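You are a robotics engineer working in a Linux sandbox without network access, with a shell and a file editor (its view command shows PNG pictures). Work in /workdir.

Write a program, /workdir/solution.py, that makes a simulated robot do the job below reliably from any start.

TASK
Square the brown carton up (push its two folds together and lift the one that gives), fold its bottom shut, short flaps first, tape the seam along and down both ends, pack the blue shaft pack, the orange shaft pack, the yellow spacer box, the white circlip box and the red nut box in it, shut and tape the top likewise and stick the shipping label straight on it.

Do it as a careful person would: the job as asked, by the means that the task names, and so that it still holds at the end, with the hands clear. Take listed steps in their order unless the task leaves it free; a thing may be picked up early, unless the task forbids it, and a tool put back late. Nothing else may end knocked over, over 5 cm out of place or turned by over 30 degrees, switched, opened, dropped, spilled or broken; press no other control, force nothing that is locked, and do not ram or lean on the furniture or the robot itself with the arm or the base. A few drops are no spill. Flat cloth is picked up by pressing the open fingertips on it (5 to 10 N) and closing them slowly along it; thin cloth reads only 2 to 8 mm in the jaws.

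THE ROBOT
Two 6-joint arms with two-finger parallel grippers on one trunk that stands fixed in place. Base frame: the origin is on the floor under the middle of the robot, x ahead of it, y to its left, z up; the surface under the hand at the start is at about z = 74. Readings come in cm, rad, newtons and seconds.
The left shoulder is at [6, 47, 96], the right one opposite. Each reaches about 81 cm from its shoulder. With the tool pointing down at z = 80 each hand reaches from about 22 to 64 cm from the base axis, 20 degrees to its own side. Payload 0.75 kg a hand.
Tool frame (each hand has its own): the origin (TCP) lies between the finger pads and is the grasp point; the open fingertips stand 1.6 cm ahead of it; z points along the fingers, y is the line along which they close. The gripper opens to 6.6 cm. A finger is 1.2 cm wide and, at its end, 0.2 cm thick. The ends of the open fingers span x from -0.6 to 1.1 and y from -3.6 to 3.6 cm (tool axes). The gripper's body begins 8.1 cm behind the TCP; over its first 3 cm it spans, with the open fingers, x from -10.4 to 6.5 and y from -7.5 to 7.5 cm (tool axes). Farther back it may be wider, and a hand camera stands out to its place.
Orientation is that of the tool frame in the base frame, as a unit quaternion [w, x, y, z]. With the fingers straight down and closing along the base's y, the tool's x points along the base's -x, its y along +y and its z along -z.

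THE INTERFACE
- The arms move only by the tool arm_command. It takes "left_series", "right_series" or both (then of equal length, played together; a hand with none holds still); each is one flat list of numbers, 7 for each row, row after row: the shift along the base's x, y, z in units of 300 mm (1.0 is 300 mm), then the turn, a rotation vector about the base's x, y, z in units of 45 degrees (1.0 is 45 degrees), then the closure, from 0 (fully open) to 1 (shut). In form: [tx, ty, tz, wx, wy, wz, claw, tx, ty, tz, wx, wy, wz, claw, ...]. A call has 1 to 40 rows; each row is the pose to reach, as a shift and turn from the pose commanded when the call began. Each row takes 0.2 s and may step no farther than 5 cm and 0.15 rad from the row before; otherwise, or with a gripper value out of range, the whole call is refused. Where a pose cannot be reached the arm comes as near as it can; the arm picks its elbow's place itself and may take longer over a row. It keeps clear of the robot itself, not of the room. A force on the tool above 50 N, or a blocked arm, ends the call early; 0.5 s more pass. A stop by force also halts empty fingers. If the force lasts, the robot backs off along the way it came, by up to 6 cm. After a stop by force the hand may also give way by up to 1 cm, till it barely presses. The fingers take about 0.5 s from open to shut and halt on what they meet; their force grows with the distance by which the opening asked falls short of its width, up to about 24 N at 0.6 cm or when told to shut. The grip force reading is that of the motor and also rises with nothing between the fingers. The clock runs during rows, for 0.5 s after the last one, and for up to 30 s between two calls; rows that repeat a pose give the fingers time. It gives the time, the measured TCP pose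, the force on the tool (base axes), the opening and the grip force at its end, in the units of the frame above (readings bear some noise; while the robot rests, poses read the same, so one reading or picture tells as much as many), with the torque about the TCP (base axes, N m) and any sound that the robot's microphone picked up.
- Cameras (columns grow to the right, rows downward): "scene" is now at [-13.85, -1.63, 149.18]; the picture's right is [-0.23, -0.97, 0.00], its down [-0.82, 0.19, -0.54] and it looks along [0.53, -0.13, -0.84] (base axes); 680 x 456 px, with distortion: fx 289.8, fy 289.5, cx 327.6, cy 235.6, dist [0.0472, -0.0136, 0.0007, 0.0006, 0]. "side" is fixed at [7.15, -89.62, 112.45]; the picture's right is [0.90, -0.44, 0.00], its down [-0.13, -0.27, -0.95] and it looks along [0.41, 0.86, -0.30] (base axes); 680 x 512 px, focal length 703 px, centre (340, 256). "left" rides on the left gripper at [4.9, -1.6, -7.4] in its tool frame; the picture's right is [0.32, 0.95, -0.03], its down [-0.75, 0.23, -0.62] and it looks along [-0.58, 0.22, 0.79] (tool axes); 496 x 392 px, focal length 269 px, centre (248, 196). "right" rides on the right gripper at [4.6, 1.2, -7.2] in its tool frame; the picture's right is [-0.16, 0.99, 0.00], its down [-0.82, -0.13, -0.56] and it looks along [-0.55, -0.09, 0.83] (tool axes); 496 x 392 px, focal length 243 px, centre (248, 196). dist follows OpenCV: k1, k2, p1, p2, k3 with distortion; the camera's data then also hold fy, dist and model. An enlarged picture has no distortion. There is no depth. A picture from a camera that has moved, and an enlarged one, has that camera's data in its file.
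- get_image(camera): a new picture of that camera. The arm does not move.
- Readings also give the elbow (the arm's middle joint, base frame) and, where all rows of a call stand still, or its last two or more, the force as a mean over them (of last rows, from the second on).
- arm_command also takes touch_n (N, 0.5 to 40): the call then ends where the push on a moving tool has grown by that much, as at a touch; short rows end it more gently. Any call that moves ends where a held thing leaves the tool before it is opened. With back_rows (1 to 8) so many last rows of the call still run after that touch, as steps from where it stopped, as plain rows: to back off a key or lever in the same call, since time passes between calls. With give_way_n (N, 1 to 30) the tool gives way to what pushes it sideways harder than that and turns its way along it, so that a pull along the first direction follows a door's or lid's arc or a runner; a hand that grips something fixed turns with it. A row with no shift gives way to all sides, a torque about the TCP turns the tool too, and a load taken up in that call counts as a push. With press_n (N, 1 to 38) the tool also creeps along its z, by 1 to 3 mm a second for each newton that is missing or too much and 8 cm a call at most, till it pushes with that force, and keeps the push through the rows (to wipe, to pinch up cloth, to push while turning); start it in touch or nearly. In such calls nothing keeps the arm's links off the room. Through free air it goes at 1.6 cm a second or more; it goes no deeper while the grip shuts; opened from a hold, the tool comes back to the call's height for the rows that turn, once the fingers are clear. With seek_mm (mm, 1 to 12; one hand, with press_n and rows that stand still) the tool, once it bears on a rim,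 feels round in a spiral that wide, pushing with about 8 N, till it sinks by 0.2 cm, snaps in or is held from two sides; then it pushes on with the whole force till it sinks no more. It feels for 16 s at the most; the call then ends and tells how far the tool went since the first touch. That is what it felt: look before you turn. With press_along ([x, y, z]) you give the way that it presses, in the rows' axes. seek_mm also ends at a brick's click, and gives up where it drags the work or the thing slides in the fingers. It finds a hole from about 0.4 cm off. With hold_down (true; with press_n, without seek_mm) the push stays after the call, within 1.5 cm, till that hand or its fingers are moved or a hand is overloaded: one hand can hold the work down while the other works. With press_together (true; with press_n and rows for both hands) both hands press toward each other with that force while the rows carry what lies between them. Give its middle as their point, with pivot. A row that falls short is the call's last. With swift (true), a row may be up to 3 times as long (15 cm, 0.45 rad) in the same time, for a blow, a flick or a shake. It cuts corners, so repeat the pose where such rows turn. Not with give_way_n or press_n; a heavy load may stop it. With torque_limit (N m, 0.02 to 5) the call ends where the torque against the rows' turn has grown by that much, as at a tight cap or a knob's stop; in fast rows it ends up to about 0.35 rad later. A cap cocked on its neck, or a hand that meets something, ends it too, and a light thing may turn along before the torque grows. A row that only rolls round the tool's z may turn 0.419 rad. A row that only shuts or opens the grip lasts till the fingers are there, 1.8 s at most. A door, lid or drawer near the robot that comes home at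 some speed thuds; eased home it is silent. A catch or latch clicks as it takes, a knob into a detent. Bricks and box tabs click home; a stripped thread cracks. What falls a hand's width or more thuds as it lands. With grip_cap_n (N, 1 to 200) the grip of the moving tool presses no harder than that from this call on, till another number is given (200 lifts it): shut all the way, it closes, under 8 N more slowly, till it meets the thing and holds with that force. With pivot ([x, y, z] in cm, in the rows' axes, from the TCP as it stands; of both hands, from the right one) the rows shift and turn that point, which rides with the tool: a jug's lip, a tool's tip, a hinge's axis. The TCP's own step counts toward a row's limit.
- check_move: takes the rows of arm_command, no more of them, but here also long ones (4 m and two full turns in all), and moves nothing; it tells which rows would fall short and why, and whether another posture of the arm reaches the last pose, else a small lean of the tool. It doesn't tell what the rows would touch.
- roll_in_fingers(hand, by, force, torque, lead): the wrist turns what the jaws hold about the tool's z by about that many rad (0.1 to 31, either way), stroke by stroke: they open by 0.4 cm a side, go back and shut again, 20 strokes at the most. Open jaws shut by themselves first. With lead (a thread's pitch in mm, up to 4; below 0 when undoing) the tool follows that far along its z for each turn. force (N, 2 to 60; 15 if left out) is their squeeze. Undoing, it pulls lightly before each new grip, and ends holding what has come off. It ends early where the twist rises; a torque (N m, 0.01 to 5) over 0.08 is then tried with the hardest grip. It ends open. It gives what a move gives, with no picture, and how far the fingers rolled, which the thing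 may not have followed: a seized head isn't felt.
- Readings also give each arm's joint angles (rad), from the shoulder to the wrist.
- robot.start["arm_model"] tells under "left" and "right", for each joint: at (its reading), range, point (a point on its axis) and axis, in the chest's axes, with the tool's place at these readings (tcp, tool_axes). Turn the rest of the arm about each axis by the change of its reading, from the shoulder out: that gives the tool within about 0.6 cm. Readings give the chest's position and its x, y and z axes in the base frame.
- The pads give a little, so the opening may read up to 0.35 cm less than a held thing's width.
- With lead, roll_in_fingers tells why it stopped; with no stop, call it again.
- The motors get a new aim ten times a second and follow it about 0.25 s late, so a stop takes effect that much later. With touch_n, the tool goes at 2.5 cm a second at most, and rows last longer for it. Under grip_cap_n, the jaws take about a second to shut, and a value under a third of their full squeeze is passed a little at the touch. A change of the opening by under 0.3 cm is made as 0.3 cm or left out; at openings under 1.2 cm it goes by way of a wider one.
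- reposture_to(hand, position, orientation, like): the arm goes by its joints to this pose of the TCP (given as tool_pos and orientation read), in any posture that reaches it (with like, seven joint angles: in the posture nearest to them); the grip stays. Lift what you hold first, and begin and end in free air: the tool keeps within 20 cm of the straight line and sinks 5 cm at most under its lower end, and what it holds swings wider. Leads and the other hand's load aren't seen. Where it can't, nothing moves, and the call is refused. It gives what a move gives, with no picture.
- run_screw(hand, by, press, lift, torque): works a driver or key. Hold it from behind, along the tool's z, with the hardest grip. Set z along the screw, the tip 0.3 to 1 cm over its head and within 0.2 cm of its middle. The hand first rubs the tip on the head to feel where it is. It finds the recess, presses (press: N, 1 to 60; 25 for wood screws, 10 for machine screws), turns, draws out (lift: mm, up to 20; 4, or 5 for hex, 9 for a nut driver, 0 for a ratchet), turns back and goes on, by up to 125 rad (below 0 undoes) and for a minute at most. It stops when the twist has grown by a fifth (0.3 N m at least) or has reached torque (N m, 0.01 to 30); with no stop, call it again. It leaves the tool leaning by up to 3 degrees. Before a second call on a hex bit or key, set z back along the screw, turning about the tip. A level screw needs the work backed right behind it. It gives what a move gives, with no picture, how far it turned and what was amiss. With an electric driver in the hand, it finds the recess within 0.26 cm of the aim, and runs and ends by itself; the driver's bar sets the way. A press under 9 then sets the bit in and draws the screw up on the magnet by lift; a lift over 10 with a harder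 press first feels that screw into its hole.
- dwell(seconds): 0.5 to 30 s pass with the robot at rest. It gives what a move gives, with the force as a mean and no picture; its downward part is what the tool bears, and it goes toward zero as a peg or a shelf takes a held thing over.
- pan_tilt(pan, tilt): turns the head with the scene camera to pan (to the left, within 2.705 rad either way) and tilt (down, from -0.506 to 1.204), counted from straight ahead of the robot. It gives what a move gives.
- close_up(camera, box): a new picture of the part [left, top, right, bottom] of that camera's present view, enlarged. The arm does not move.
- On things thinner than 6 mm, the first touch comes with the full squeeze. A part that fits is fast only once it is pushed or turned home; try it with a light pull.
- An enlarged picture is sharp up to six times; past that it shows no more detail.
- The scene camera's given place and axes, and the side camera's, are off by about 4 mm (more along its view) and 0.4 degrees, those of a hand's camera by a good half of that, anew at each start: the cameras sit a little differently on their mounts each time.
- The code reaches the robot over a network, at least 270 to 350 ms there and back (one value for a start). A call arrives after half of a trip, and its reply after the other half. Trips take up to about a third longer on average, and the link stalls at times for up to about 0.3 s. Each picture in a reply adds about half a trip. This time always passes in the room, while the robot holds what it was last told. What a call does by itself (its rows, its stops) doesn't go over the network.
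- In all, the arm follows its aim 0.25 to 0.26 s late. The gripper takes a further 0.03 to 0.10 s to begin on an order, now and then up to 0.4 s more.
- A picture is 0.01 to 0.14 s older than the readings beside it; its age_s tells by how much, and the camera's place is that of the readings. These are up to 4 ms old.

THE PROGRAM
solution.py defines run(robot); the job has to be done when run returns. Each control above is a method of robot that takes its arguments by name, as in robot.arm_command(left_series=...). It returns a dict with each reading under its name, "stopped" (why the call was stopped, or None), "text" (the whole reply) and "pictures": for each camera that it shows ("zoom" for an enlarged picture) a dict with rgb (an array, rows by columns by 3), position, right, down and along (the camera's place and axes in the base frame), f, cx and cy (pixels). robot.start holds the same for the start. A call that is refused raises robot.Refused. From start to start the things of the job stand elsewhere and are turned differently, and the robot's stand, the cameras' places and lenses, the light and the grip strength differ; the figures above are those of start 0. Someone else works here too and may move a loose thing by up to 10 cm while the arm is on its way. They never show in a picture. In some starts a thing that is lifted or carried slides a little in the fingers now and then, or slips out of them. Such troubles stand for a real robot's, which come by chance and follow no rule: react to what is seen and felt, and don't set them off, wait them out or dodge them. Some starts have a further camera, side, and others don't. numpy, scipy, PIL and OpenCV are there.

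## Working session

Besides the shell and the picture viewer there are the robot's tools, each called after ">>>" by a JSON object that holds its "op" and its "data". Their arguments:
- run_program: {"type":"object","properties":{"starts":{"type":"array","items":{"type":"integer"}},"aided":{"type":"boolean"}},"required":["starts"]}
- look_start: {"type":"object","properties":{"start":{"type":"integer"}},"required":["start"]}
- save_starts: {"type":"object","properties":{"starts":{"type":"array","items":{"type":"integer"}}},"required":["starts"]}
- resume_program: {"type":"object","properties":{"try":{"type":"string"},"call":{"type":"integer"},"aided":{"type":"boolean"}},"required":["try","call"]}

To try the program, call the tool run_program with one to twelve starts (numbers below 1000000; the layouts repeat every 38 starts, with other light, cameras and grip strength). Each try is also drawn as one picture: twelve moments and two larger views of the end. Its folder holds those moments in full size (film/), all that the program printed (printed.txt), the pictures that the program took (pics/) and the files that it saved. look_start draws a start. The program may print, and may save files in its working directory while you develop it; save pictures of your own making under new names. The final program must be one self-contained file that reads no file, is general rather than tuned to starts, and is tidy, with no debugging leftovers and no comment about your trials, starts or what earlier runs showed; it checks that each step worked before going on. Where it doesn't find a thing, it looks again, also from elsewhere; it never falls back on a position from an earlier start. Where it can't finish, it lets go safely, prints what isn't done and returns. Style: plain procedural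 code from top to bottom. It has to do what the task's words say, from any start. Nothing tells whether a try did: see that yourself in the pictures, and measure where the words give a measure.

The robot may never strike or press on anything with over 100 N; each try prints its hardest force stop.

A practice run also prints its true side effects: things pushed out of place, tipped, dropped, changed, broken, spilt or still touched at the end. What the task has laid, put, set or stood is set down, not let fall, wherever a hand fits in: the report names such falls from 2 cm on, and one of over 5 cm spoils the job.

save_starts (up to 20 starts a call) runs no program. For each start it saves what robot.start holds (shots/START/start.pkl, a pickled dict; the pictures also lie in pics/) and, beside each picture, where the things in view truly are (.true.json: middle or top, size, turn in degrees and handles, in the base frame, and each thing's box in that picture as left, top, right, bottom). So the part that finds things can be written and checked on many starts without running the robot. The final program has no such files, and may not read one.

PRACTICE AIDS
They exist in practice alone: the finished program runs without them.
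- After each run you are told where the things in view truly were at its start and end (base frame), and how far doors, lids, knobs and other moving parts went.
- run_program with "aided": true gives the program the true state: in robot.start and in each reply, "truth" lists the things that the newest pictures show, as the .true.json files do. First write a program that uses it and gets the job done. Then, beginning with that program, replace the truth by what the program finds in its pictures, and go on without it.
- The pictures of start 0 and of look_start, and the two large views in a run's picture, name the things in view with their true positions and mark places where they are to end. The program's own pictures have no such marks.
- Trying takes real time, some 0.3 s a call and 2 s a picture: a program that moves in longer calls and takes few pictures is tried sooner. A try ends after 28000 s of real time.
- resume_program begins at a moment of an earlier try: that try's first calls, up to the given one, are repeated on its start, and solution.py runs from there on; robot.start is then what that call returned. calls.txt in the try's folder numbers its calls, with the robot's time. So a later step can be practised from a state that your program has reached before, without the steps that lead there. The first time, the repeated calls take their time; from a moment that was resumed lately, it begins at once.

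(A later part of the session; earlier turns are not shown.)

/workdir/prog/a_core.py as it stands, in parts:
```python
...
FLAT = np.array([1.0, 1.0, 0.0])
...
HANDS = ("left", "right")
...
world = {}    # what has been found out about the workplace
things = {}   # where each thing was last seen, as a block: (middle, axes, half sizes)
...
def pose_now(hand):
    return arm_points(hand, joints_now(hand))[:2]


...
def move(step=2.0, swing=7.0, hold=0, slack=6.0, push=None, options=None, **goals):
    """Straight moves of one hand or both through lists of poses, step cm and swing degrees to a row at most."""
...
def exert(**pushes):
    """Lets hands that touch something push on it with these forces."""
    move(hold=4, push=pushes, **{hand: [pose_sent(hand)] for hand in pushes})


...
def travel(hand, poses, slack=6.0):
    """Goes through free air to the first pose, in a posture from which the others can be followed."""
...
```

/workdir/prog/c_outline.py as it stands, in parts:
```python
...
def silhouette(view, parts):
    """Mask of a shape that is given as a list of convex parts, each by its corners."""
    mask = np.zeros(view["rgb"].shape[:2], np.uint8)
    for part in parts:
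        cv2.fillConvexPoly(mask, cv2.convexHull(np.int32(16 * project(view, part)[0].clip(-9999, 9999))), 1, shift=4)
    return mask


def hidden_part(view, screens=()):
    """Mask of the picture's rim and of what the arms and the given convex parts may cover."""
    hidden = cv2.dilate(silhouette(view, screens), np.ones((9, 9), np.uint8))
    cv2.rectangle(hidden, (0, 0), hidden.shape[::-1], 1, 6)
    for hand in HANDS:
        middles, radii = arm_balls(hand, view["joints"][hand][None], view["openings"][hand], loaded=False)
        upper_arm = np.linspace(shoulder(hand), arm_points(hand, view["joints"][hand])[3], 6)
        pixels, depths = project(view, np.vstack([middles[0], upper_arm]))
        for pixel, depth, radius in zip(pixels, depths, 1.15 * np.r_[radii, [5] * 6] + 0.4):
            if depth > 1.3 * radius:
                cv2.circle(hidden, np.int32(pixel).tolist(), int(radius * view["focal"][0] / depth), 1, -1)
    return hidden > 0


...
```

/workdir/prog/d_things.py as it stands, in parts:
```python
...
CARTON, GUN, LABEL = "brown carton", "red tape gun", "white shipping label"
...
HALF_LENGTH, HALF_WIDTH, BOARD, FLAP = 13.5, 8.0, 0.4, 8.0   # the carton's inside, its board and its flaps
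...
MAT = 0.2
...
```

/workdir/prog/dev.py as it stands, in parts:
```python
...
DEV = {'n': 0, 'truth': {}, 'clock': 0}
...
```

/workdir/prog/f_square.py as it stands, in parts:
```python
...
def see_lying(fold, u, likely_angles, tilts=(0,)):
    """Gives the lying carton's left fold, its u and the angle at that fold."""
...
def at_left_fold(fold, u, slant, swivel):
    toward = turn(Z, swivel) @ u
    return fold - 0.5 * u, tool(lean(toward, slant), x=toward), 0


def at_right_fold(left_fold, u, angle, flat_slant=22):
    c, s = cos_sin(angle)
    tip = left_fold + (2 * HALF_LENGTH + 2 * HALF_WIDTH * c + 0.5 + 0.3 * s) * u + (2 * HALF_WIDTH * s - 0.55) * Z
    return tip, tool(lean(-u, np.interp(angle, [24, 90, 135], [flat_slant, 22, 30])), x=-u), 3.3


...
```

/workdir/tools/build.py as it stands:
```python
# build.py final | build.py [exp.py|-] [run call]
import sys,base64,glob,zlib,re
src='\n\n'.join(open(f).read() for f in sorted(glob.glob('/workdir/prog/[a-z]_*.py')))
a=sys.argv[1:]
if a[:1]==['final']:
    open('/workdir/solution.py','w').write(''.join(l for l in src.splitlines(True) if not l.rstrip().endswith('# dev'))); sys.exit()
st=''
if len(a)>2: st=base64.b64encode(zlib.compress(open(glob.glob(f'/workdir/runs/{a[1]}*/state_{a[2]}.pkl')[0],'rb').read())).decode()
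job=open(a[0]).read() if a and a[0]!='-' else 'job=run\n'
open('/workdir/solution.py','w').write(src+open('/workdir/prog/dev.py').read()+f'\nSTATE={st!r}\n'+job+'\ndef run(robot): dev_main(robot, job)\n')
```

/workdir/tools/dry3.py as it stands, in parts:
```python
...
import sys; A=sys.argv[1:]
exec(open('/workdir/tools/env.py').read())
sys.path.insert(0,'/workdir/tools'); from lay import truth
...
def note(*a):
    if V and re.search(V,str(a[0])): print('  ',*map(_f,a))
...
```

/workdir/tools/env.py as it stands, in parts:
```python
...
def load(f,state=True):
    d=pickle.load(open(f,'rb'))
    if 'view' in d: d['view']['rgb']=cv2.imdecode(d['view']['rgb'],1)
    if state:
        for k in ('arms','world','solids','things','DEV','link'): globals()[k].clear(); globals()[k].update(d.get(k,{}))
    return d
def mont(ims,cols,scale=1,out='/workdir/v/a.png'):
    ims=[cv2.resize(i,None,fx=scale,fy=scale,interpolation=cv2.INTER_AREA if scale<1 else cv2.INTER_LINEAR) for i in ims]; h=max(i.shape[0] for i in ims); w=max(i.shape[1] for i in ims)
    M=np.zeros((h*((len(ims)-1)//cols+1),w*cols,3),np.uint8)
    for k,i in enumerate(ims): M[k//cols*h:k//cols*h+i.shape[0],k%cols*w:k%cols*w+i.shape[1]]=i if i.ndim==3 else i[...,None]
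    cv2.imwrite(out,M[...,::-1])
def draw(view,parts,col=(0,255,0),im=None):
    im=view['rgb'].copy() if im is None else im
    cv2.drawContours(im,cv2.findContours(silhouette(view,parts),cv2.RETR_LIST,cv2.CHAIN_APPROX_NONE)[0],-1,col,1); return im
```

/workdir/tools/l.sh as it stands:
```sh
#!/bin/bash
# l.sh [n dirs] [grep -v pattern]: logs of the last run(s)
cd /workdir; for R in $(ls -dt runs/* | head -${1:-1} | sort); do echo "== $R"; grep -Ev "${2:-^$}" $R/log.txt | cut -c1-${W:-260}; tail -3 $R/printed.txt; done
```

```bash
cd /workdir; W=200 tools/l.sh 4 'spotted|touch|roomiest'
```

```text
== runs/065_start15
122 calibration {left:(48 0.36 1) right:(44 0.27 0)} [ 0.2  0.7 -0.6  0.  -0.3 -1.  -0.3  0.1 -0.3  0.5 -1.  -1.4 -0.5  0.2  1.1  0.2  0.5  0.1 -0.4  0.1  0.8  0.1  0.1  0.4  0.8 -0.5  1.   0.7]
127 table 74.97 by size 75.22
137 CKPT surveyed t 272.20 cpu 31.36
141 carton fit [ 46.1   10.1  -86.34   2.06   0.18] 1.00 1.00
141  carton (46.90 -3.30 75.30) -86.00 0  {backwall:178.0 leftwall:2.0 rightwall:2.0}
146 carton fit [ 46.09  10.11 -86.61   2.55   5.24] 1.00 0.90
146  carton (46.80 -3.20 76.50) -86.00 5  {backwall:178.0 leftwall:2.0 rightwall:2.0}
149 carton fit [ 46.1   10.1  -86.58   2.49   5.61] 1.00 0.90
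149  carton (46.80 -3.20 76.60) -86.00 6  {backwall:178.0 leftwall:2.0 rightwall:2.0}
152 carton fit [ 46.09  10.22 -86.46   2.63   5.93] 1.00 0.89
152  carton (46.80 -3.10 76.70) -86.00 6  {backwall:178.0 leftwall:2.0 rightwall:2.0}
155 carton fit [ 45.7   11.52 -86.39   2.53   6.22] 1.00 0.87
155  carton (46.50 -1.80 76.80) -86.00 6  {leftwall:2.0 rightwall:2.0}
160 carton fit [ 45.99  13.41 -86.25   1.85   0.31] 0.67 0.67
160  carton (46.70 0.60 75.30) -86.00 0  {}
161 carton fit [ 46.    14.   -86.33   1.78   0.38] 1.00 1.00
161  carton (46.70 0.60 75.30) -86.00 0  {}
164 carton fit [ 45.89  13.99 -86.12   1.9    0.23] 1.00 1.00
164  carton (46.70 0.60 75.30) -86.00 0  {backwall:178.0 leftwall:2.0 rightwall:2.0}
169 carton fit [ 46.28  14.   -87.06   1.6    5.54] 0.98 0.89
169  carton (46.80 0.60 76.60) -87.00 5  {backwall:178.0 leftwall:2.0 rightwall:2.0}
172 carton fit [ 46.27  14.03 -86.94   1.97   5.63] 0.98 0.89
172  carton (46.80 0.70 76.70) -87.00 5  {backwall:178.0 leftwall:2.0 rightwall:2.0}
175 carton fit [ 46.26  14.05 -86.89   2.54   5.49] 0.98 0.89
175  carton (46.80 0.70 76.70) -87.00 5  {backwall:178.0 leftwall:2.0 rightwall:2.0}
178 carton fit [ 46.35  13.99 -86.99   3.     5.77] 0.98 0.89
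178  carton (46.90 0.60 76.80) -87.00 6  {backwall:178.0 leftwall:2.0 rightwall:2.0}
183 carton fit [ 46.28  14.12 -86.54   1.76   0.35] 1.00 1.00
183  carton (47.00 0.70 75.30) -86.00 0  {}
186 carton fit [ 46.25  14.12 -86.47   1.83   0.27] 1.00 1.00
186  carton (47.00 0.70 75.30) -86.00 0  {backwall:178.0 leftwall:2.0 rightwall:2.0}
191 carton fit [ 45.82  15.42 -87.     2.07   5.4 ] 1.00 0.87
191  carton (46.50 2.10 76.40) -87.00 6  {backwall:178.0 leftwall:2.0 rightwall:2.0}
194 carton fit [ 45.76  15.53 -86.88   2.07   5.64] 0.99 0.86
194  carton (46.50 2.20 76.50) -87.00 6  {backwall:178.0 leftwall:2.0 rightwall:2.0}
197 carton fit [ 45.58  16.29 -86.91   2.07   5.78] 0.99 0.85
197  carton (46.30 3.00 76.50) -87.00 6  {leftwall:2.0 rightwall:2.0}
200 carton fit [ 45.53  16.42 -86.87   2.06   5.83] 0.99 0.85
200  carton (46.30 3.10 76.50) -87.00 6  {leftwall:2.0 rightwall:2.0}
205 carton fit [ 46.14  18.61 -87.68   1.72   0.33] 0.67 0.67
205  carton (46.50 5.60 75.30) -87.00 0  {}
206 carton fit [ 46.14  19.09 -87.89   1.52   0.65] 1.00 1.00
206  carton (46.50 5.60 75.30) -87.00 0  {}
206 CKPT end t 405.50 cpu 47.94
== runs/065_start2
121 calibration {left:(48 0.25 0) right:(48 0.26 2)} [-1.3 -0.5  0.4  1.6 -0.4 -0.2  0.   0.3  0.3 -1.3 -0.1  1.2 -0.2 -0.2 -1.5 -0.2  1.9 -0.5  0.4 -0.4 -1.   0.   0.3 -0.9  0.4  0.9 -0.3 -1.1]
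126 table 73.15 by size 73.53
136 CKPT surveyed t 281.40 cpu 39.45
140 carton fit [ 36.68   9.11 -78.22   2.27   0.26] 0.99 0.97
140  carton (39.30 -3.80 73.50) -78.00 0  {backwall:178.0 leftwall:2.0}
145 carton fit [ 36.92   9.13 -78.53   3.13   5.13] 0.88 0.80
145  carton (39.40 -3.70 74.80) -78.00 5  {backwall:178.0 leftwall:2.0}
148 carton fit [ 36.99   9.07 -78.46   3.42   5.23] 0.88 0.79
148  carton (39.50 -3.80 74.90) -78.00 5  {backwall:178.0 leftwall:2.0}
151 carton fit [ 36.96   9.08 -78.35   3.8    5.17] 0.87 0.79
151  carton (39.50 -3.80 74.90) -78.00 5  {backwall:178.0 leftwall:2.0}
154 carton fit [ 36.9    9.04 -78.28   3.72   5.2 ] 0.87 0.79
154  carton (39.50 -3.80 74.90) -78.00 5  {backwall:178.0 leftwall:2.0}
159 carton fit [ 36.77   9.19 -77.67   2.11   0.33] 0.98 0.98
159  carton (39.60 -3.70 73.50) -77.00 0  {}
162 carton fit [ 36.74   9.19 -77.64   2.19   0.35] 0.98 0.95
162  carton (39.60 -3.70 73.50) -77.00 0  {backwall:178.0 leftwall:2.0}
167 carton fit [ 37.57   9.26 -78.47   3.24   5.19] 0.86 0.78
167  carton (40.10 -3.60 74.90) -78.00 5  {backwall:178.0 leftwall:2.0}
170 carton fit [ 37.55   9.33 -78.44   3.35   5.23] 0.86 0.78
170  carton (40.10 -3.50 74.90) -78.00 5  {backwall:178.0 leftwall:2.0}
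173 carton fit [ 37.51   9.32 -78.35   3.55   5.26] 0.86 0.77
173  carton (40.10 -3.50 74.90) -78.00 5  {backwall:178.0 leftwall:2.0}
176 carton fit [ 37.39   9.32 -78.14   3.81   5.34] 0.98 0.89
176  carton (40.10 -3.50 74.90) -78.00 6  {backwall:178.0 leftwall:2.0}
181 carton fit [ 37.48   9.41 -77.98   2.04   0.35] 0.96 0.96
181  carton (40.20 -3.50 73.50) -77.00 0  {}
184 carton fit [ 37.47   9.42 -77.93   2.08   0.3 ] 0.99 0.97
184  carton (40.20 -3.50 73.50) -77.00 0  {backwall:178.0 leftwall:2.0}
189 carton fit [ 38.08   9.57 -78.51   3.03   5.24] 0.85 0.77
189  carton (40.60 -3.30 74.80) -78.00 5  {backwall:178.0 leftwall:2.0}
192 carton fit [ 38.04   9.58 -78.43   3.21   5.33] 0.84 0.77
192  carton (40.60 -3.20 74.90) -78.00 5  {backwall:178.0 leftwall:2.0}
195 carton fit [ 38.04   9.56 -78.36   3.26   5.44] 0.84 0.77
195  carton (40.60 -3.30 74.90) -78.00 6  {backwall:178.0 leftwall:2.0}
198 carton fit [ 38.02   9.51 -78.29   3.28   5.48] 0.84 0.76
198  carton (40.60 -3.30 74.90) -78.00 6  {backwall:178.0 leftwall:2.0}
203 carton fit [ 38.09   9.61 -77.84   7.41  -0.3 ] 0.82 0.82
203  carton (40.80 -3.30 74.00) -77.00 3  {}
206 carton fit [ 37.94   9.57 -77.23   7.29  -0.05] 0.80 0.78
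206  carton (40.80 -3.30 74.00) -77.00 3  {backT:-2.1 backwall:178.0 leftwall:2.0}
211 carton fit [ 38.3    8.95 -78.43   2.41   0.3 ] 0.92 0.83
211  carton (40.90 -4.00 73.50) -78.00 0  {backwall:178.0 leftwall:2.0}
214 carton fit [ 38.33   8.94 -78.41   2.35   0.23] 0.93 0.82
214  carton (40.90 -4.00 73.50) -78.00 0  {backwall:178.0 leftwall:2.0}
217 carton fit [ 38.25   8.87 -78.34   2.42   0.27] 0.94 0.80
217  carton (40.90 -4.00 73.50) -78.00 0  {backwall:178.0 leftwall:2.0}
220 carton fit [ 38.26   8.85 -78.29   2.35   0.19] 0.94 0.80
220  carton (40.90 -4.00 73.50) -78.00 0  {backwall:178.0 leftwall:2.0}
225 carton fit [ 38.22   8.9  -78.31   2.3    0.33] 0.94 0.94
225  carton (40.90 -4.00 73.50) -78.00 0  {}
228 carton fit [ 38.22   8.89 -78.27   2.32   0.27] 0.93 0.91
228  carton (40.90 -4.00 73.50) -78.00 0  {backwall:178.0 leftwall:2.0}
233 carton fit [ 38.79   8.93 -78.92   3.13   5.21] 0.84 0.76
233  carton (41.20 -3.90 74.90) -78.00 5  {backwall:178.0 leftwall:2.0}
236 carton fit [ 38.73   9.01 -78.74   3.32   5.47] 0.94 0.85
236  carton (41.20 -3.90 74.90) -78.00 5  {backwall:178.0 leftwall:2.0}
239 carton fit [ 38.73   8.99 -78.69   3.19   5.59] 0.84 0.76
239  carton (41.20 -3.90 74.90) -78.00 6  {backwall:178.0 leftwall:2.0}
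242 carton fit [ 38.66   8.97 -78.59   3.43   5.63] 0.94 0.86
242  carton (41.20 -3.90 74.90) -78.00 6  {backwall:178.0 leftwall:2.0}
247 carton fit [ 38.6    9.05 -77.61   8.56  -0.16] 0.76 0.76
247  carton (41.30 -3.90 74.20) -78.00 4  {}
247 CRASH Trouble the carton does not stay square (job:1329 square_up:1132)
247 CKPT end t 502.00 cpu 52.72
== runs/065_start20
119 calibration {left:(48 0.21 0) right:(48 0.33 2)} [ 1.3 -0.6  0.1 -1.7  0.5  0.2 -0.5 -0.3 -0.6  0.6  0.3  0.7 -0.4  0.5 -0.2 -0.  -0.3  0.4  1.1  0.3  0.1  0.   0.1 -0.9  1.1  0.1 -0.8 -0.6]
124 table 73.83 by size 73.93
134 CKPT surveyed t 277.10 cpu 38.26
138 carton fit [ 44.73  13.31 -92.08   1.71   0.15] 1.00 1.00
138  carton (44.50 -0.70 74.10) -92.00 0  {backwall:178.0 leftwall:2.0}
143 carton fit [ 44.86  13.59 -92.05   2.05   4.8 ] 1.00 0.93
143  carton (44.60 -0.40 75.20) -92.00 5  {backwall:178.0 leftwall:2.0}
146 carton fit [ 44.85  13.59 -91.97   2.12   5.09] 1.00 0.92
146  carton (44.60 -0.40 75.30) -92.00 5  {backwall:178.0 leftwall:2.0}
149 carton fit [ 44.86  13.6  -92.     2.07   5.15] 1.00 0.92
149  carton (44.60 -0.40 75.30) -92.00 5  {backwall:178.0 leftwall:2.1}
152 carton fit [ 44.86  13.62 -92.     2.08   5.16] 1.00 0.92
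152  carton (44.60 -0.40 75.30) -92.00 5  {backwall:178.0 leftwall:2.1}
157 carton fit [ 44.91  15.07 -91.9    1.6    0.17] 1.00 1.00
157  carton (44.70 1.00 74.10) -92.00 0  {}
160 carton fit [ 44.89  15.09 -91.85   1.64   0.12] 1.00 1.00
160  carton (44.70 1.00 74.10) -92.00 0  {backwall:178.0 leftwall:2.0}
165 carton fit [ 44.9   15.27 -92.22   2.45   5.19] 1.00 0.94
165  carton (44.70 1.30 75.30) -93.00 6  {backwall:178.0 leftwall:2.0}
168 carton fit [ 44.87  15.3  -92.25   2.64   5.37] 1.00 0.94
168  carton (44.70 1.30 75.30) -93.00 6  {backwall:178.0 leftwall:2.0}
171 carton fit [ 44.87  15.32 -92.23   2.65   5.49] 1.00 0.93
171  carton (44.70 1.30 75.30) -93.00 6  {backwall:178.0 leftwall:2.0}
174 carton fit [ 44.86  15.36 -92.15   2.66   5.6 ] 1.00 0.92
174  carton (44.70 1.30 75.40) -93.00 6  {backwall:178.0 leftwall:2.0}
179 carton fit [ 45.02  16.16 -91.77   1.44   0.21] 1.00 1.00
179  carton (44.80 2.10 74.10) -92.00 0  {}
182 carton fit [ 45.    16.19 -91.77   1.57   0.19] 1.00 1.00
182  carton (44.80 2.10 74.10) -92.00 0  {backwall:178.0 leftwall:2.0}
187 carton fit [ 45.06  16.13 -91.82   1.53   5.19] 1.00 0.93
187  carton (44.80 2.10 75.30) -92.00 5  {backwall:178.0 leftwall:2.0}
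190 carton fit [ 45.05  16.14 -91.76   1.8    5.31] 1.00 0.93
190  carton (44.90 2.10 75.30) -92.00 5  {backwall:178.0 leftwall:2.0}
193 carton fit [ 45.1   16.21 -91.83   1.84   5.36] 1.00 0.93
193  carton (44.90 2.20 75.30) -92.00 5  {backwall:178.0 leftwall:2.0}
196 carton fit [ 45.09  16.21 -91.79   2.09   5.37] 1.00 0.93
196  carton (44.90 2.20 75.40) -92.00 5  {backwall:178.0 leftwall:2.0}
201 carton fit [ 45.05  16.32 -91.42   1.54   0.21] 1.00 1.00
201  carton (45.00 2.30 74.10) -92.00 0  {}
204 carton fit [ 45.02  16.33 -91.38   1.52   0.19] 1.00 1.00
204  carton (45.00 2.30 74.10) -92.00 0  {backwall:178.0 leftwall:2.0}
209 carton fit [ 44.9   16.54 -91.31   2.22   5.17] 1.00 0.91
209  carton (44.90 2.50 75.20) -92.00 6  {backwall:178.0 leftwall:2.0}
212 carton fit [ 44.9   16.57 -91.24   2.23   5.18] 1.00 0.91
212  carton (44.90 2.60 75.20) -92.00 6  {backwall:178.0 leftwall:2.0}
215 carton fit [ 44.89  16.6  -91.17   2.09   5.36] 1.00 0.91
215  carton (44.90 2.60 75.20) -92.00 6  {backwall:178.0 leftwall:2.0}
218 carton fit [ 44.77  17.08 -91.25   1.91   5.54] 1.00 0.88
218  carton (44.80 3.10 75.30) -92.00 6  {backwall:178.0 leftwall:2.0}
223 carton fit [ 45.19  19.77 -89.97   1.73   0.14] 1.00 1.00
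223  carton (45.50 5.70 74.10) -90.00 0  {}
226 carton fit [ 45.16  19.77 -89.9    1.62   0.08] 1.00 1.00
226  carton (45.50 5.70 74.10) -90.00 0  {backwall:178.0 leftwall:2.0}
231 carton fit [ 45.11  20.46 -89.74   1.98   5.01] 0.99 0.89
231  carton (45.40 6.50 75.20) -91.00 6  {backwall:178.0 leftwall:2.0}
234 carton fit [ 45.09  20.62 -89.78   1.94   5.19] 0.99 0.88
234  carton (45.40 6.70 75.30) -91.00 6  {backwall:178.0 leftwall:2.0}
237 carton fit [ 45.06  20.99 -89.99   2.02   5.35] 0.98 0.87
237  carton (45.30 7.00 75.30) -91.00 6  {backwall:178.0 leftwall:2.0}
240 carton fit [ 45.03  21.2  -89.84   1.95   5.57] 0.98 0.86
240  carton (45.30 7.20 75.40) -91.00 7  {backwall:178.0 leftwall:2.0}
245 carton fit [ 45.52  23.92 -91.02   1.65   0.16] 0.92 0.92
245  carton (45.60 10.10 74.10) -91.00 0  {}
245 CRASH Trouble the carton does not stay square (job:1329 square_up:1132)
245 CKPT end t 510.30 cpu 48.51
== runs/065_start23
121 calibration {left:(48 0.25 2) right:(48 0.25 0)} [ 1.   0.4  0.7 -1.1  0.5 -0.   1.  -0.6 -0.1  1.1 -0.6 -0.  -0.2  0.5  0.2 -0.7 -2.2 -0.4  0.3 -0.3 -0.2  0.1 -0.4  0.3  1.4 -1.1  0.7  1.3]
126 table 73.50 by size 73.80
136 CKPT surveyed t 277.10 cpu 42.08
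140 carton fit [ 36.51  10.01 -92.44   2.4    0.11] 1.00 1.00
140  carton (35.80 -3.70 74.00) -92.00 0  {backwall:178.0 leftwall:2.0 rightwall:2.0}
145 carton fit [ 36.71  10.01 -92.47   2.93   5.3 ] 1.00 0.91
145  carton (35.90 -3.60 75.30) -92.00 6  {backwall:178.0 leftwall:2.0 rightwall:2.0}
148 carton fit [ 36.63   9.94 -92.4    2.58   5.45] 1.00 0.91
148  carton (35.90 -3.70 75.30) -92.00 6  {backwall:178.0 leftwall:2.0 rightwall:2.0}
151 carton fit [ 36.63   9.97 -92.34   2.31   5.46] 1.00 0.91
151  carton (35.90 -3.70 75.30) -92.00 6  {backwall:178.0 leftwall:2.0 rightwall:2.0}
154 carton fit [ 36.71   9.95 -92.47   2.45   5.52] 1.00 0.91
154  carton (35.90 -3.70 75.30) -92.00 6  {backwall:178.0 leftwall:2.0 rightwall:2.0}
159 carton fit [ 36.72  10.08 -92.46   2.5    0.17] 1.00 1.00
159  carton (36.00 -3.60 74.00) -92.00 0  {}
162 carton fit [ 36.71  10.09 -92.4    2.28   0.2 ] 1.00 1.00
162  carton (36.00 -3.60 74.00) -92.00 0  {backwall:178.0 leftwall:2.0 rightwall:2.0}
167 carton fit [ 36.71   9.99 -92.24  12.43   1.13] 1.00 0.92
167  carton (36.00 -3.70 74.30) -92.00 1  {backwall:168.1 leftwall:11.9 rightwall:11.9}
173 carton fit [ 36.86   5.95 -92.35  91.06  -0.73] 0.93 0.91
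173  carton (36.00 -7.70 74.00) -93.00 0  {}
176 carton fit [ 36.82   6.05 -92.57 134.58  -0.12] 0.93 0.84
176  carton (36.00 -7.60 74.00) -93.00 0  {backwall:45.3 rightwall:134.7}
176 over r p [ 36.01 -10.82  85.18] dp [-0.17  0.02 -0.06] dR [ 0.1  0.  -0.2] F [-6.7 -7.1  2.7] w 3.28
180 carton fit [ 36.81   6.7  -91.96  84.56  -0.71] 0.92 0.92
180  carton (36.10 -6.90 74.00) -92.00 0  {}
184 carton fit [ 36.83   6.72 -92.    91.63  -0.71] 0.93 0.92
184  carton (36.10 -6.90 74.00) -92.00 0  {}
187 carton fit [ 37.05  11.37 -96.57 120.71  -0.02] 0.87 0.80
187  carton (35.30 -2.20 74.00) -97.00 0  {backwall:59.0 rightwall:121.0}
187 over r p [ 36.01 -10.02  85.17] dp [-0.23  0.06 -0.07] dR [-0.3  0.4  0.4] F [-6.4 -7.3  2.9] w 3.28
191 carton fit [ 36.73   9.1  -96.11  93.51  -0.69] 0.58 0.58
191  carton (35.30 -2.00 74.00) -97.00 0  {}
192 carton fit [ 37.01  11.54 -96.03  84.4   -0.57] 0.86 0.86
192  carton (35.30 -2.00 74.00) -97.00 0  {}
196 carton fit [ 37.08  11.56 -96.37  91.57  -0.5 ] 0.84 0.79
196  carton (35.30 -2.00 74.00) -97.00 0  {}
199 carton fit [  37.3    12.42 -101.81  134.08    0.74] 0.80 0.67
199  carton (34.20 -1.10 74.30) -102.00 1  {backwall:45.0 rightwall:135.0}
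199 over r p [35.15 -5.14 84.96] dp [-0.07  0.01 -0.29] dR [-0.3  0.2 -0. ] F [ -6.  -10.1   3.2] w 3.28
203 carton fit [  37.11   12.47 -101.27   91.18    0.1 ] 0.74 0.74
203  carton (34.20 -0.90 74.00) -101.00 0  {}
203 CKPT square t 450.30 cpu 53.07
207 pinch l p [28.38 15.74 82.1 ] dp [ 0.16 -0.25  0.  ] dR [-0.4  0.5  0.5] F [-2.1  5.2  1.2] w 0.26
207 pinch r p [ 22.33 -13.    82.05] dp [ 0.02  0.02 -0.05] dR [-0.1 -0.1  0.2] F [-0.4  2.2  3.7] w 0.26
209 carried l p [34.87 10.96 97.56] dp [-0.13 -0.09 -0.15] dR [0.5 0.1 0.2] F [-15.1   7.5  -3.3] w 0.26
209 carried r p [ 34.8  -18.37  97.75] dp [-0.2   0.18 -0.07] dR [-0.1 -0.1 -0.2] F [-14.1  -5.6  -3.3] w 0.26
210  carton (26.50 -4.20 88.10) -90.00 90  {leftB:-13.5 rightB:-9.5}
214 carton fit [ 35.08  -3.34 -90.2   88.35   0.    -0.65   0.56  -2.21] 0.95 0.87
214  carton (26.60 -3.20 87.00) -90.00 90  {backwall:91.7 leftB:-2.4 leftwall:88.3 rightwall:88.3}
214 CKPT up t 484.50 cpu 53.98
218 pinch l p [35.2  11.23 96.37] dp [0.07 0.02 0.05] dR [-0.2 -0.1 -0.7] F [ 2.3 -2.5 11.5] w 0.26
218 pinch r p [ 34.72 -17.67  95.94] dp [-0.32  0.22 -0.38] dR [ 0.2  0.4 -0.4] F [ 0.3 -0.4  5.6] w 0.26
220 carried l p [31.63 -2.45 96.95] dp [-0.09 -0.06 -0.17] dR [-0.  -0.1 -0. ] F [-7.  15.1 -3.7] w 0.23
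220 carried r p [ 46.01 -27.39  96.87] dp [-0.26  0.21 -0.26] dR [-0.1  0.4  0.3] F [-12.9  -3.7  -5.5] w 0.26
221  carton (31.60 -19.30 87.80) -59.00 90  {leftB:-9.2 rightB:-9.4}
225 carton fit [ 39.18 -15.34 -59.14  89.43   0.73   0.32   0.4   -2.21] 0.88 0.72
225  carton (31.70 -19.50 87.00) -59.00 90  {leftB:-2.6}
225 CKPT W t 502.80 cpu 54.53
226 carton fit [ 39.2  -15.33 -59.14  89.48   0.71   0.32   0.56  -2.21] 0.88 0.72
226  carton (31.70 -19.50 87.00) -59.00 90  {leftB:-2.6}
229 carton fit [ 39.2  -15.32 -59.14  89.41   0.94   0.36   0.6   -3.16] 0.87 0.85
229  carton (31.70 -19.50 87.00) -59.00 90  {leftB:-2.6}
231 carton fit [ 39.21 -15.51 -58.67  88.79   0.09 110.     0.53 110.  ] 0.83 0.55
231  carton (31.70 -19.70 87.00) -59.00 90  {leftB:109.7 rightB:112.7}
235 carton fit [ 39.16 -15.53 -58.48  88.77  -0.32  42.16   0.69  58.  ] 0.82 0.74
235  carton (31.70 -19.70 87.00) -59.00 90  {leftB:58.6 rightB:67.8}
238 forked l p [37.89 -6.16 93.78] dp [ 0.52 -0.28  2.03] dR [-3.  -0.6  1. ] F [ 4.8 -3.8  9. ] w 2.76
238 forked r p [ 40.7  -24.4   92.89] dp [-0.24  0.78  1.14] dR [ 1.6 -0.2  0.5] F [-13.1   3.5  14.3] w 2.39
239 carton fit [ 38.5  -16.05 -57.76  92.77  75.69  90.61  37.85  90.  ] 0.58 0.45
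239  carton (31.20 -20.90 87.00) -57.00 90  {backB:44.9 backwall:87.7 frontB:71.7 leftwall:92.3 rightB:92.5 rightwall:92.3}
240 carton fit [ 38.44 -16.06 -58.02  92.7   73.15  90.4   36.98  90.  ] 0.70 0.55
240  carton (31.20 -20.90 87.00) -57.00 90  {backB:45.6 backwall:87.7 frontB:71.7 leftwall:92.3 rightB:92.5 rightwall:92.3}
243 carton fit [ 38.36 -16.53 -55.75  91.25  72.87  78.52  25.27  80.  ] 0.84 0.80
243  carton (31.10 -21.50 87.10) -55.00 90  {backB:23.6 frontB:72.0 leftB:88.2 rightB:93.2}
251 carton fit [ 37.42 -17.5  -52.56  89.64  90.    89.96 123.03  90.  ] 0.68 0.54
251  carton (30.40 -22.60 87.00) -52.00 90  {frontB:41.3}
252 carton fit [ 37.41 -17.5  -52.71  89.71  90.    90.02 122.82  90.  ] 0.70 0.56
252  carton (30.40 -22.60 87.00) -52.00 90  {frontB:41.3}
252 held l p [ 34.69 -11.16  92.35] dp [ 0.03 -0.07 -0.17] dR [ 0.3 -0.8 -0.7] F [ 1.6 -1.8 12.5] w 4.03
252 CKPT end t 601.30 cpu 60.51
```

```bash
cd /workdir
cat > tools/vw.py <<'E'
# vw.py run cols scale n n n ... : saved views with fitted outline
import sys; A=sys.argv[1:]
exec(open('/workdir/tools/env.py').read())
ims=[]
for n in A[3:]:
    r,n=(n.split(':') if ':' in n else (A[0],n))
    for f in sorted(glob.glob(f'runs/{r}/view_*{n}*')) if not n.isdigit() else glob.glob(f'runs/{r}/view_{int(n):04d}*')[:1]:
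        d=load(f); im=d['view']['rgb'].copy()
        if 'parts' in d and not os.environ.get('RAW'): im=draw(d['view'],d['parts'])
        cv2.putText(im,f.split('start')[1].replace('/view_',' ')[:-4],(3,16),0,0.55,(255,255,0),2); ims.append(im)
mont(ims,int(A[1]),float(A[2]))
E
python3 tools/vw.py 065_start23 3 0.75 231 235 239 243 251 203
```

```text
(no output)
```

View /workdir/v/a.png

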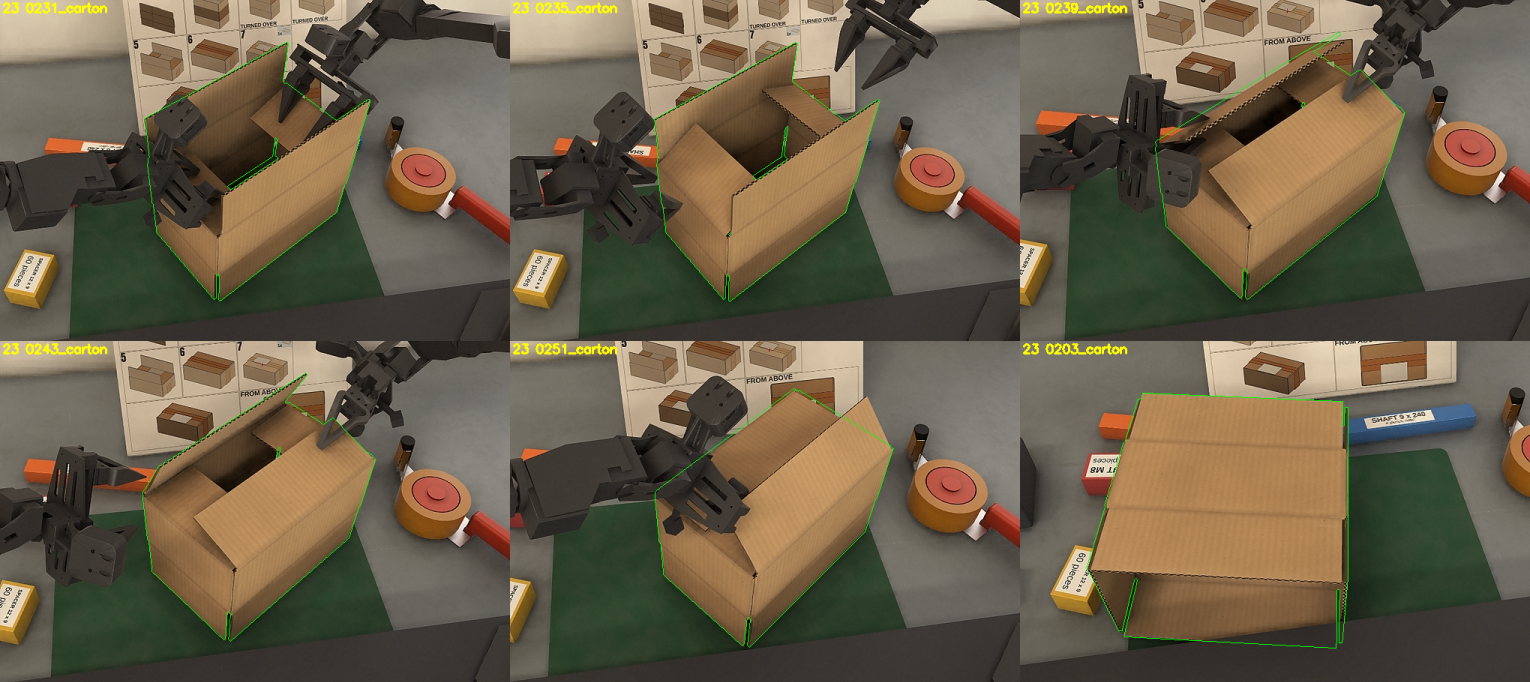

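```bash
cd /workdir && python3 - <<'E'
p='/workdir/prog/c_outline.py'; s=open(p).read()
s=s.replace('''def hidden_part(view, screens=()):
    """Mask of the picture's rim and of what the arms and the given convex parts may cover."""
    hidden = cv2.dilate(silhouette(view, screens), np.ones((9, 9), np.uint8))''','''def hidden_part(view, screens=()):
    """Mask of the picture's rim and of what the robot and the given convex parts may cover."""
    platform = [np.array([[x, y, 83.5] for x in (8, 18) for y in (-62, 62)])] * (view["camera"] == "scene")
    hidden = cv2.dilate(silhouette(view, [*screens, *platform]), np.ones((9, 9), np.uint8))''')
open(p,'w').write(s)
E
cat > exp/f5.py <<'E'
def job(robot):
    middle, axes, _ = things[CARTON]
    fold, u = (middle - 21.5 * axes[:, 0]) * FLAT + (world["table"] + MAT + BOARD) * Z, axes[:, 0]
    stop = lambda s: at_left_fold(fold + s, u, 20, 0)
    lifter = lambda s, a: at_right_fold(fold + s + 0.55 * Z, u, a)
    travel("left", [stop(6 * Z - 1.5 * u), stop(0)]); travel("right", [lifter(6 * Z + 1.5 * u, 2), lifter(0, 2), lifter(0, 90)])
    for l, r in [(0, -0.15), (-0.25, -0.55), (-0.5, -0.55), (-0.25, -0.35), (-0.5, -0.35), (0, 0.05), (-0.25, -0.15), (-0.5, -0.15), (-0.25, 0.05), (-0.25, 0.25), (-0.75, -0.15)]:
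        move(left=[stop(1.5 * (Z - u))], right=[lifter(1.5 * (Z + u), 2)])
        fold, u, a0 = see_lying(fold, u, [2]); L, R = l * Z, r * Z
        move(step=0.6, left=[stop(L - 0.7 * u), stop(L - 0.2 * u), stop(L - 0.2 * u)], right=[lifter(R + 1.2 * u, 2), lifter(R + 0.7 * u, 2), lifter(R - 0.3 * u, 2)])
        exert(left=15 * u, right=-15 * u); z1 = pose_now('right')[0][2] - fold[2] - 0.56
        move(step=0.5, right=[lifter(R - 0.1 * u, 12)])
        see_lying(fold, u, (12, 2), (0, 4)); T = DEV['truth']
        note('TRIAL', l, r, 'actual', pose_now('left')[0][2] - fold[2], z1, 'du', (pose_now('left')[0] - fold) @ u, (pose_now('right')[0] - fold) @ u, 'angle', T['brown carton left wall']['now'], 'tilt', T['brown carton']['tilt'])
        move(step=0.5, push={h: 0 * u for h in HANDS}, left=[stop(L - 0.2 * u)] * 2, right=[lifter(R + 0.2 * u, 6), lifter(R + 1.2 * u, 3)])
E
python3 tools/build.py exp/f5.py 065_start15 137
```

```text
(no output)
```

>>> {"op": "resume_program", "data": {"try": "065_start15", "call": 137, "aided": true}}

```text
start 15: the program ran to its end; ended at 409 s after 79 calls; force stops 0; side effects: the hand isn't clear of ct carton; picture: runs/066_start15/film.png
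truly, at the start (base frame, cm): brown carton middle [46.7, -3.0, 75.3], turned -86.0 degrees; blue shaft pack middle [66.7, 12.0, 76.3], turned 95.0 degrees; brown carton inside top [42.3, -3.4, 83.5], turned -86.0 degrees; orange shaft pack middle [69.5, -18.8, 76.3], turned -72.0 degrees; yellow spacer box middle [37.2, 23.6, 76.7], turned 82.0 degrees; white circlip box middle [46.9, 34.8, 76.7], turned -90.0 degrees; red nut box middle [47.1, 20.9, 76.7], turned -145.0 degrees; shipping label middle [58.6, 33.3, 82.4], turned -98.0 degrees; brown carton back bottom flap middle [38.8, -19.7, 76.3], turned to 0.0 degrees (shut 90.0, open 0.0); brown carton front bottom flap middle [37.6, -3.7, 75.3], turned to 0.0 degrees (shut 90.0, open 0.0); brown carton left bottom flap middle [37.6, 1.8, 76.0], turned to 0.0 degrees (shut 90.0, open 0.0); brown carton right bottom flap middle [39.6, -25.1, 75.6], turned to -0.0 degrees (shut 90.0, open 0.0); brown carton back wall middle [47.9, -19.0, 76.3], turned to 178.0 degrees (shut 90.0, open 0.0); brown carton left wall middle [46.3, 2.5, 76.0], turned to 2.0 degrees (shut 90.0, open 0.0); label feeder middle [61.2, 32.9, 78.7], turned -98.0 degrees; brown carton right wall middle [48.3, -24.5, 75.6], turned to 2.0 degrees (shut 90.0, open 0.0)
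truly, at the end (base frame, cm): brown carton middle [45.8, -6.8, 75.3], turned -83.0 degrees; blue shaft pack middle [66.7, 12.0, 76.3], turned 95.0 degrees; brown carton inside top [41.4, -7.3, 83.5], turned -83.0 degrees; orange shaft pack middle [69.5, -18.8, 76.3], turned -72.0 degrees; yellow spacer box middle [37.2, 23.6, 76.7], turned 82.0 degrees; white circlip box middle [46.9, 34.8, 76.7], turned -90.0 degrees; red nut box middle [47.1, 20.9, 76.7], turned -145.0 degrees; shipping label middle [58.6, 33.3, 82.4], turned -98.0 degrees; brown carton left wall middle [45.2, -1.3, 76.0], turned to 2.0 degrees (shut 90.0, open 0.0); brown carton right wall middle [48.3, -28.2, 75.6], turned to 2.0 degrees (shut 90.0, open 0.0); red tape gun middle [57.2, -47.6, 77.8], turned 27.0 degrees; brown carton left top flap middle [53.8, -0.3, 76.0], turned to 0.1 degrees (shut 90.0, open 0.0); brown carton left bottom flap middle [36.5, -2.3, 76.0], turned to 0.1 degrees (shut 90.0, open 0.0); brown carton right top flap middle [56.9, -27.1, 75.6], turned to -0.0 degrees (shut 90.0, open 0.0); brown carton right bottom flap middle [39.6, -29.1, 75.6], turned to -0.0 degrees (shut 90.0, open 0.0); brown carton back wall middle [47.6, -22.7, 76.3], turned to 178.0 degrees (shut 90.0, open 0.0)
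truly, parts that move: brown carton back bottom flap turns from 90 (shut) to 0 (open) degrees: 0 at the start, 0 to 0.3 on the way, 0.3 at the end; brown carton front bottom flap turns from 90 (shut) to 0 (open) degrees: 0 at the start, 0 to 0 on the way, 0 at the end; brown carton left bottom flap turns from 90 (shut) to 0 (open) degrees: 0 at the start, 0 to 0.1 on the way, 0.1 at the end; brown carton right bottom flap turns from 90 (shut) to 0 (open) degrees: -0 at the start, -0 to -0 on the way, -0 at the end; brown carton back wall turns from 90 (shut) to 0 (open) degrees: 178 at the start, 167.4 to 178 on the way, 178 at the end; brown carton left wall turns from 90 (shut) to 0 (open) degrees: 2 at the start, 2 to 12.6 on the way, 2 at the end; brown carton right wall turns from 90 (shut) to 0 (open) degrees: 2 at the start, 2 to 12.6 on the way, 2 at the end; brown carton back top flap turns from 90 (shut) to 0 (open) degrees: 0 at the start, 0 to 0 on the way, 0 at the end
```

```bash
cd /workdir; tools/l.sh 1 'carton'; python3 tools/build.py exp/f5.py 065_start2/ 136 2>&1 | tail -1
```

```text
== runs/066_start15
145 TRIAL 0 -0.15 actual 0.26 -0.41 du -0.37 43.14 angle 2.00 tilt 4
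152 TRIAL -0.25 -0.55 actual -0.17 -0.61 du -0.72 43.18 angle 2.00 tilt 4
159 TRIAL -0.50 -0.55 actual -0.18 -0.61 du -0.64 43.19 angle 2.00 tilt 4
166 TRIAL -0.25 -0.35 actual -0.25 -0.54 du -0.72 43.06 angle 11.20 tilt 0
173 TRIAL -0.50 -0.35 actual -0.16 -0.54 du -0.70 43.07 angle 11.30 tilt 0
180 TRIAL 0 0.05 actual 0.41 -0.17 du 0.76 41.37 angle 2.00 tilt 0
187 TRIAL -0.25 -0.15 actual -0.16 -0.20 du -0.63 43.08 angle 12.60 tilt 0
194 TRIAL -0.50 -0.15 actual -0.21 -0.36 du -0.67 43.06 angle 12.10 tilt 0
201 TRIAL -0.25 0.05 actual 0.24 -0.12 du 0.84 41.37 angle 2.00 tilt 0
208 TRIAL -0.25 0.25 actual 0.21 0.23 du 0.72 41.39 angle 2.00 tilt 0
215 TRIAL -0.75 -0.15 actual -0.16 -0.30 du -0.61 43.08 angle 11.50 tilt 0
216 CKPT end t 408.60 cpu 6.63
IndexError: list index out of range
```

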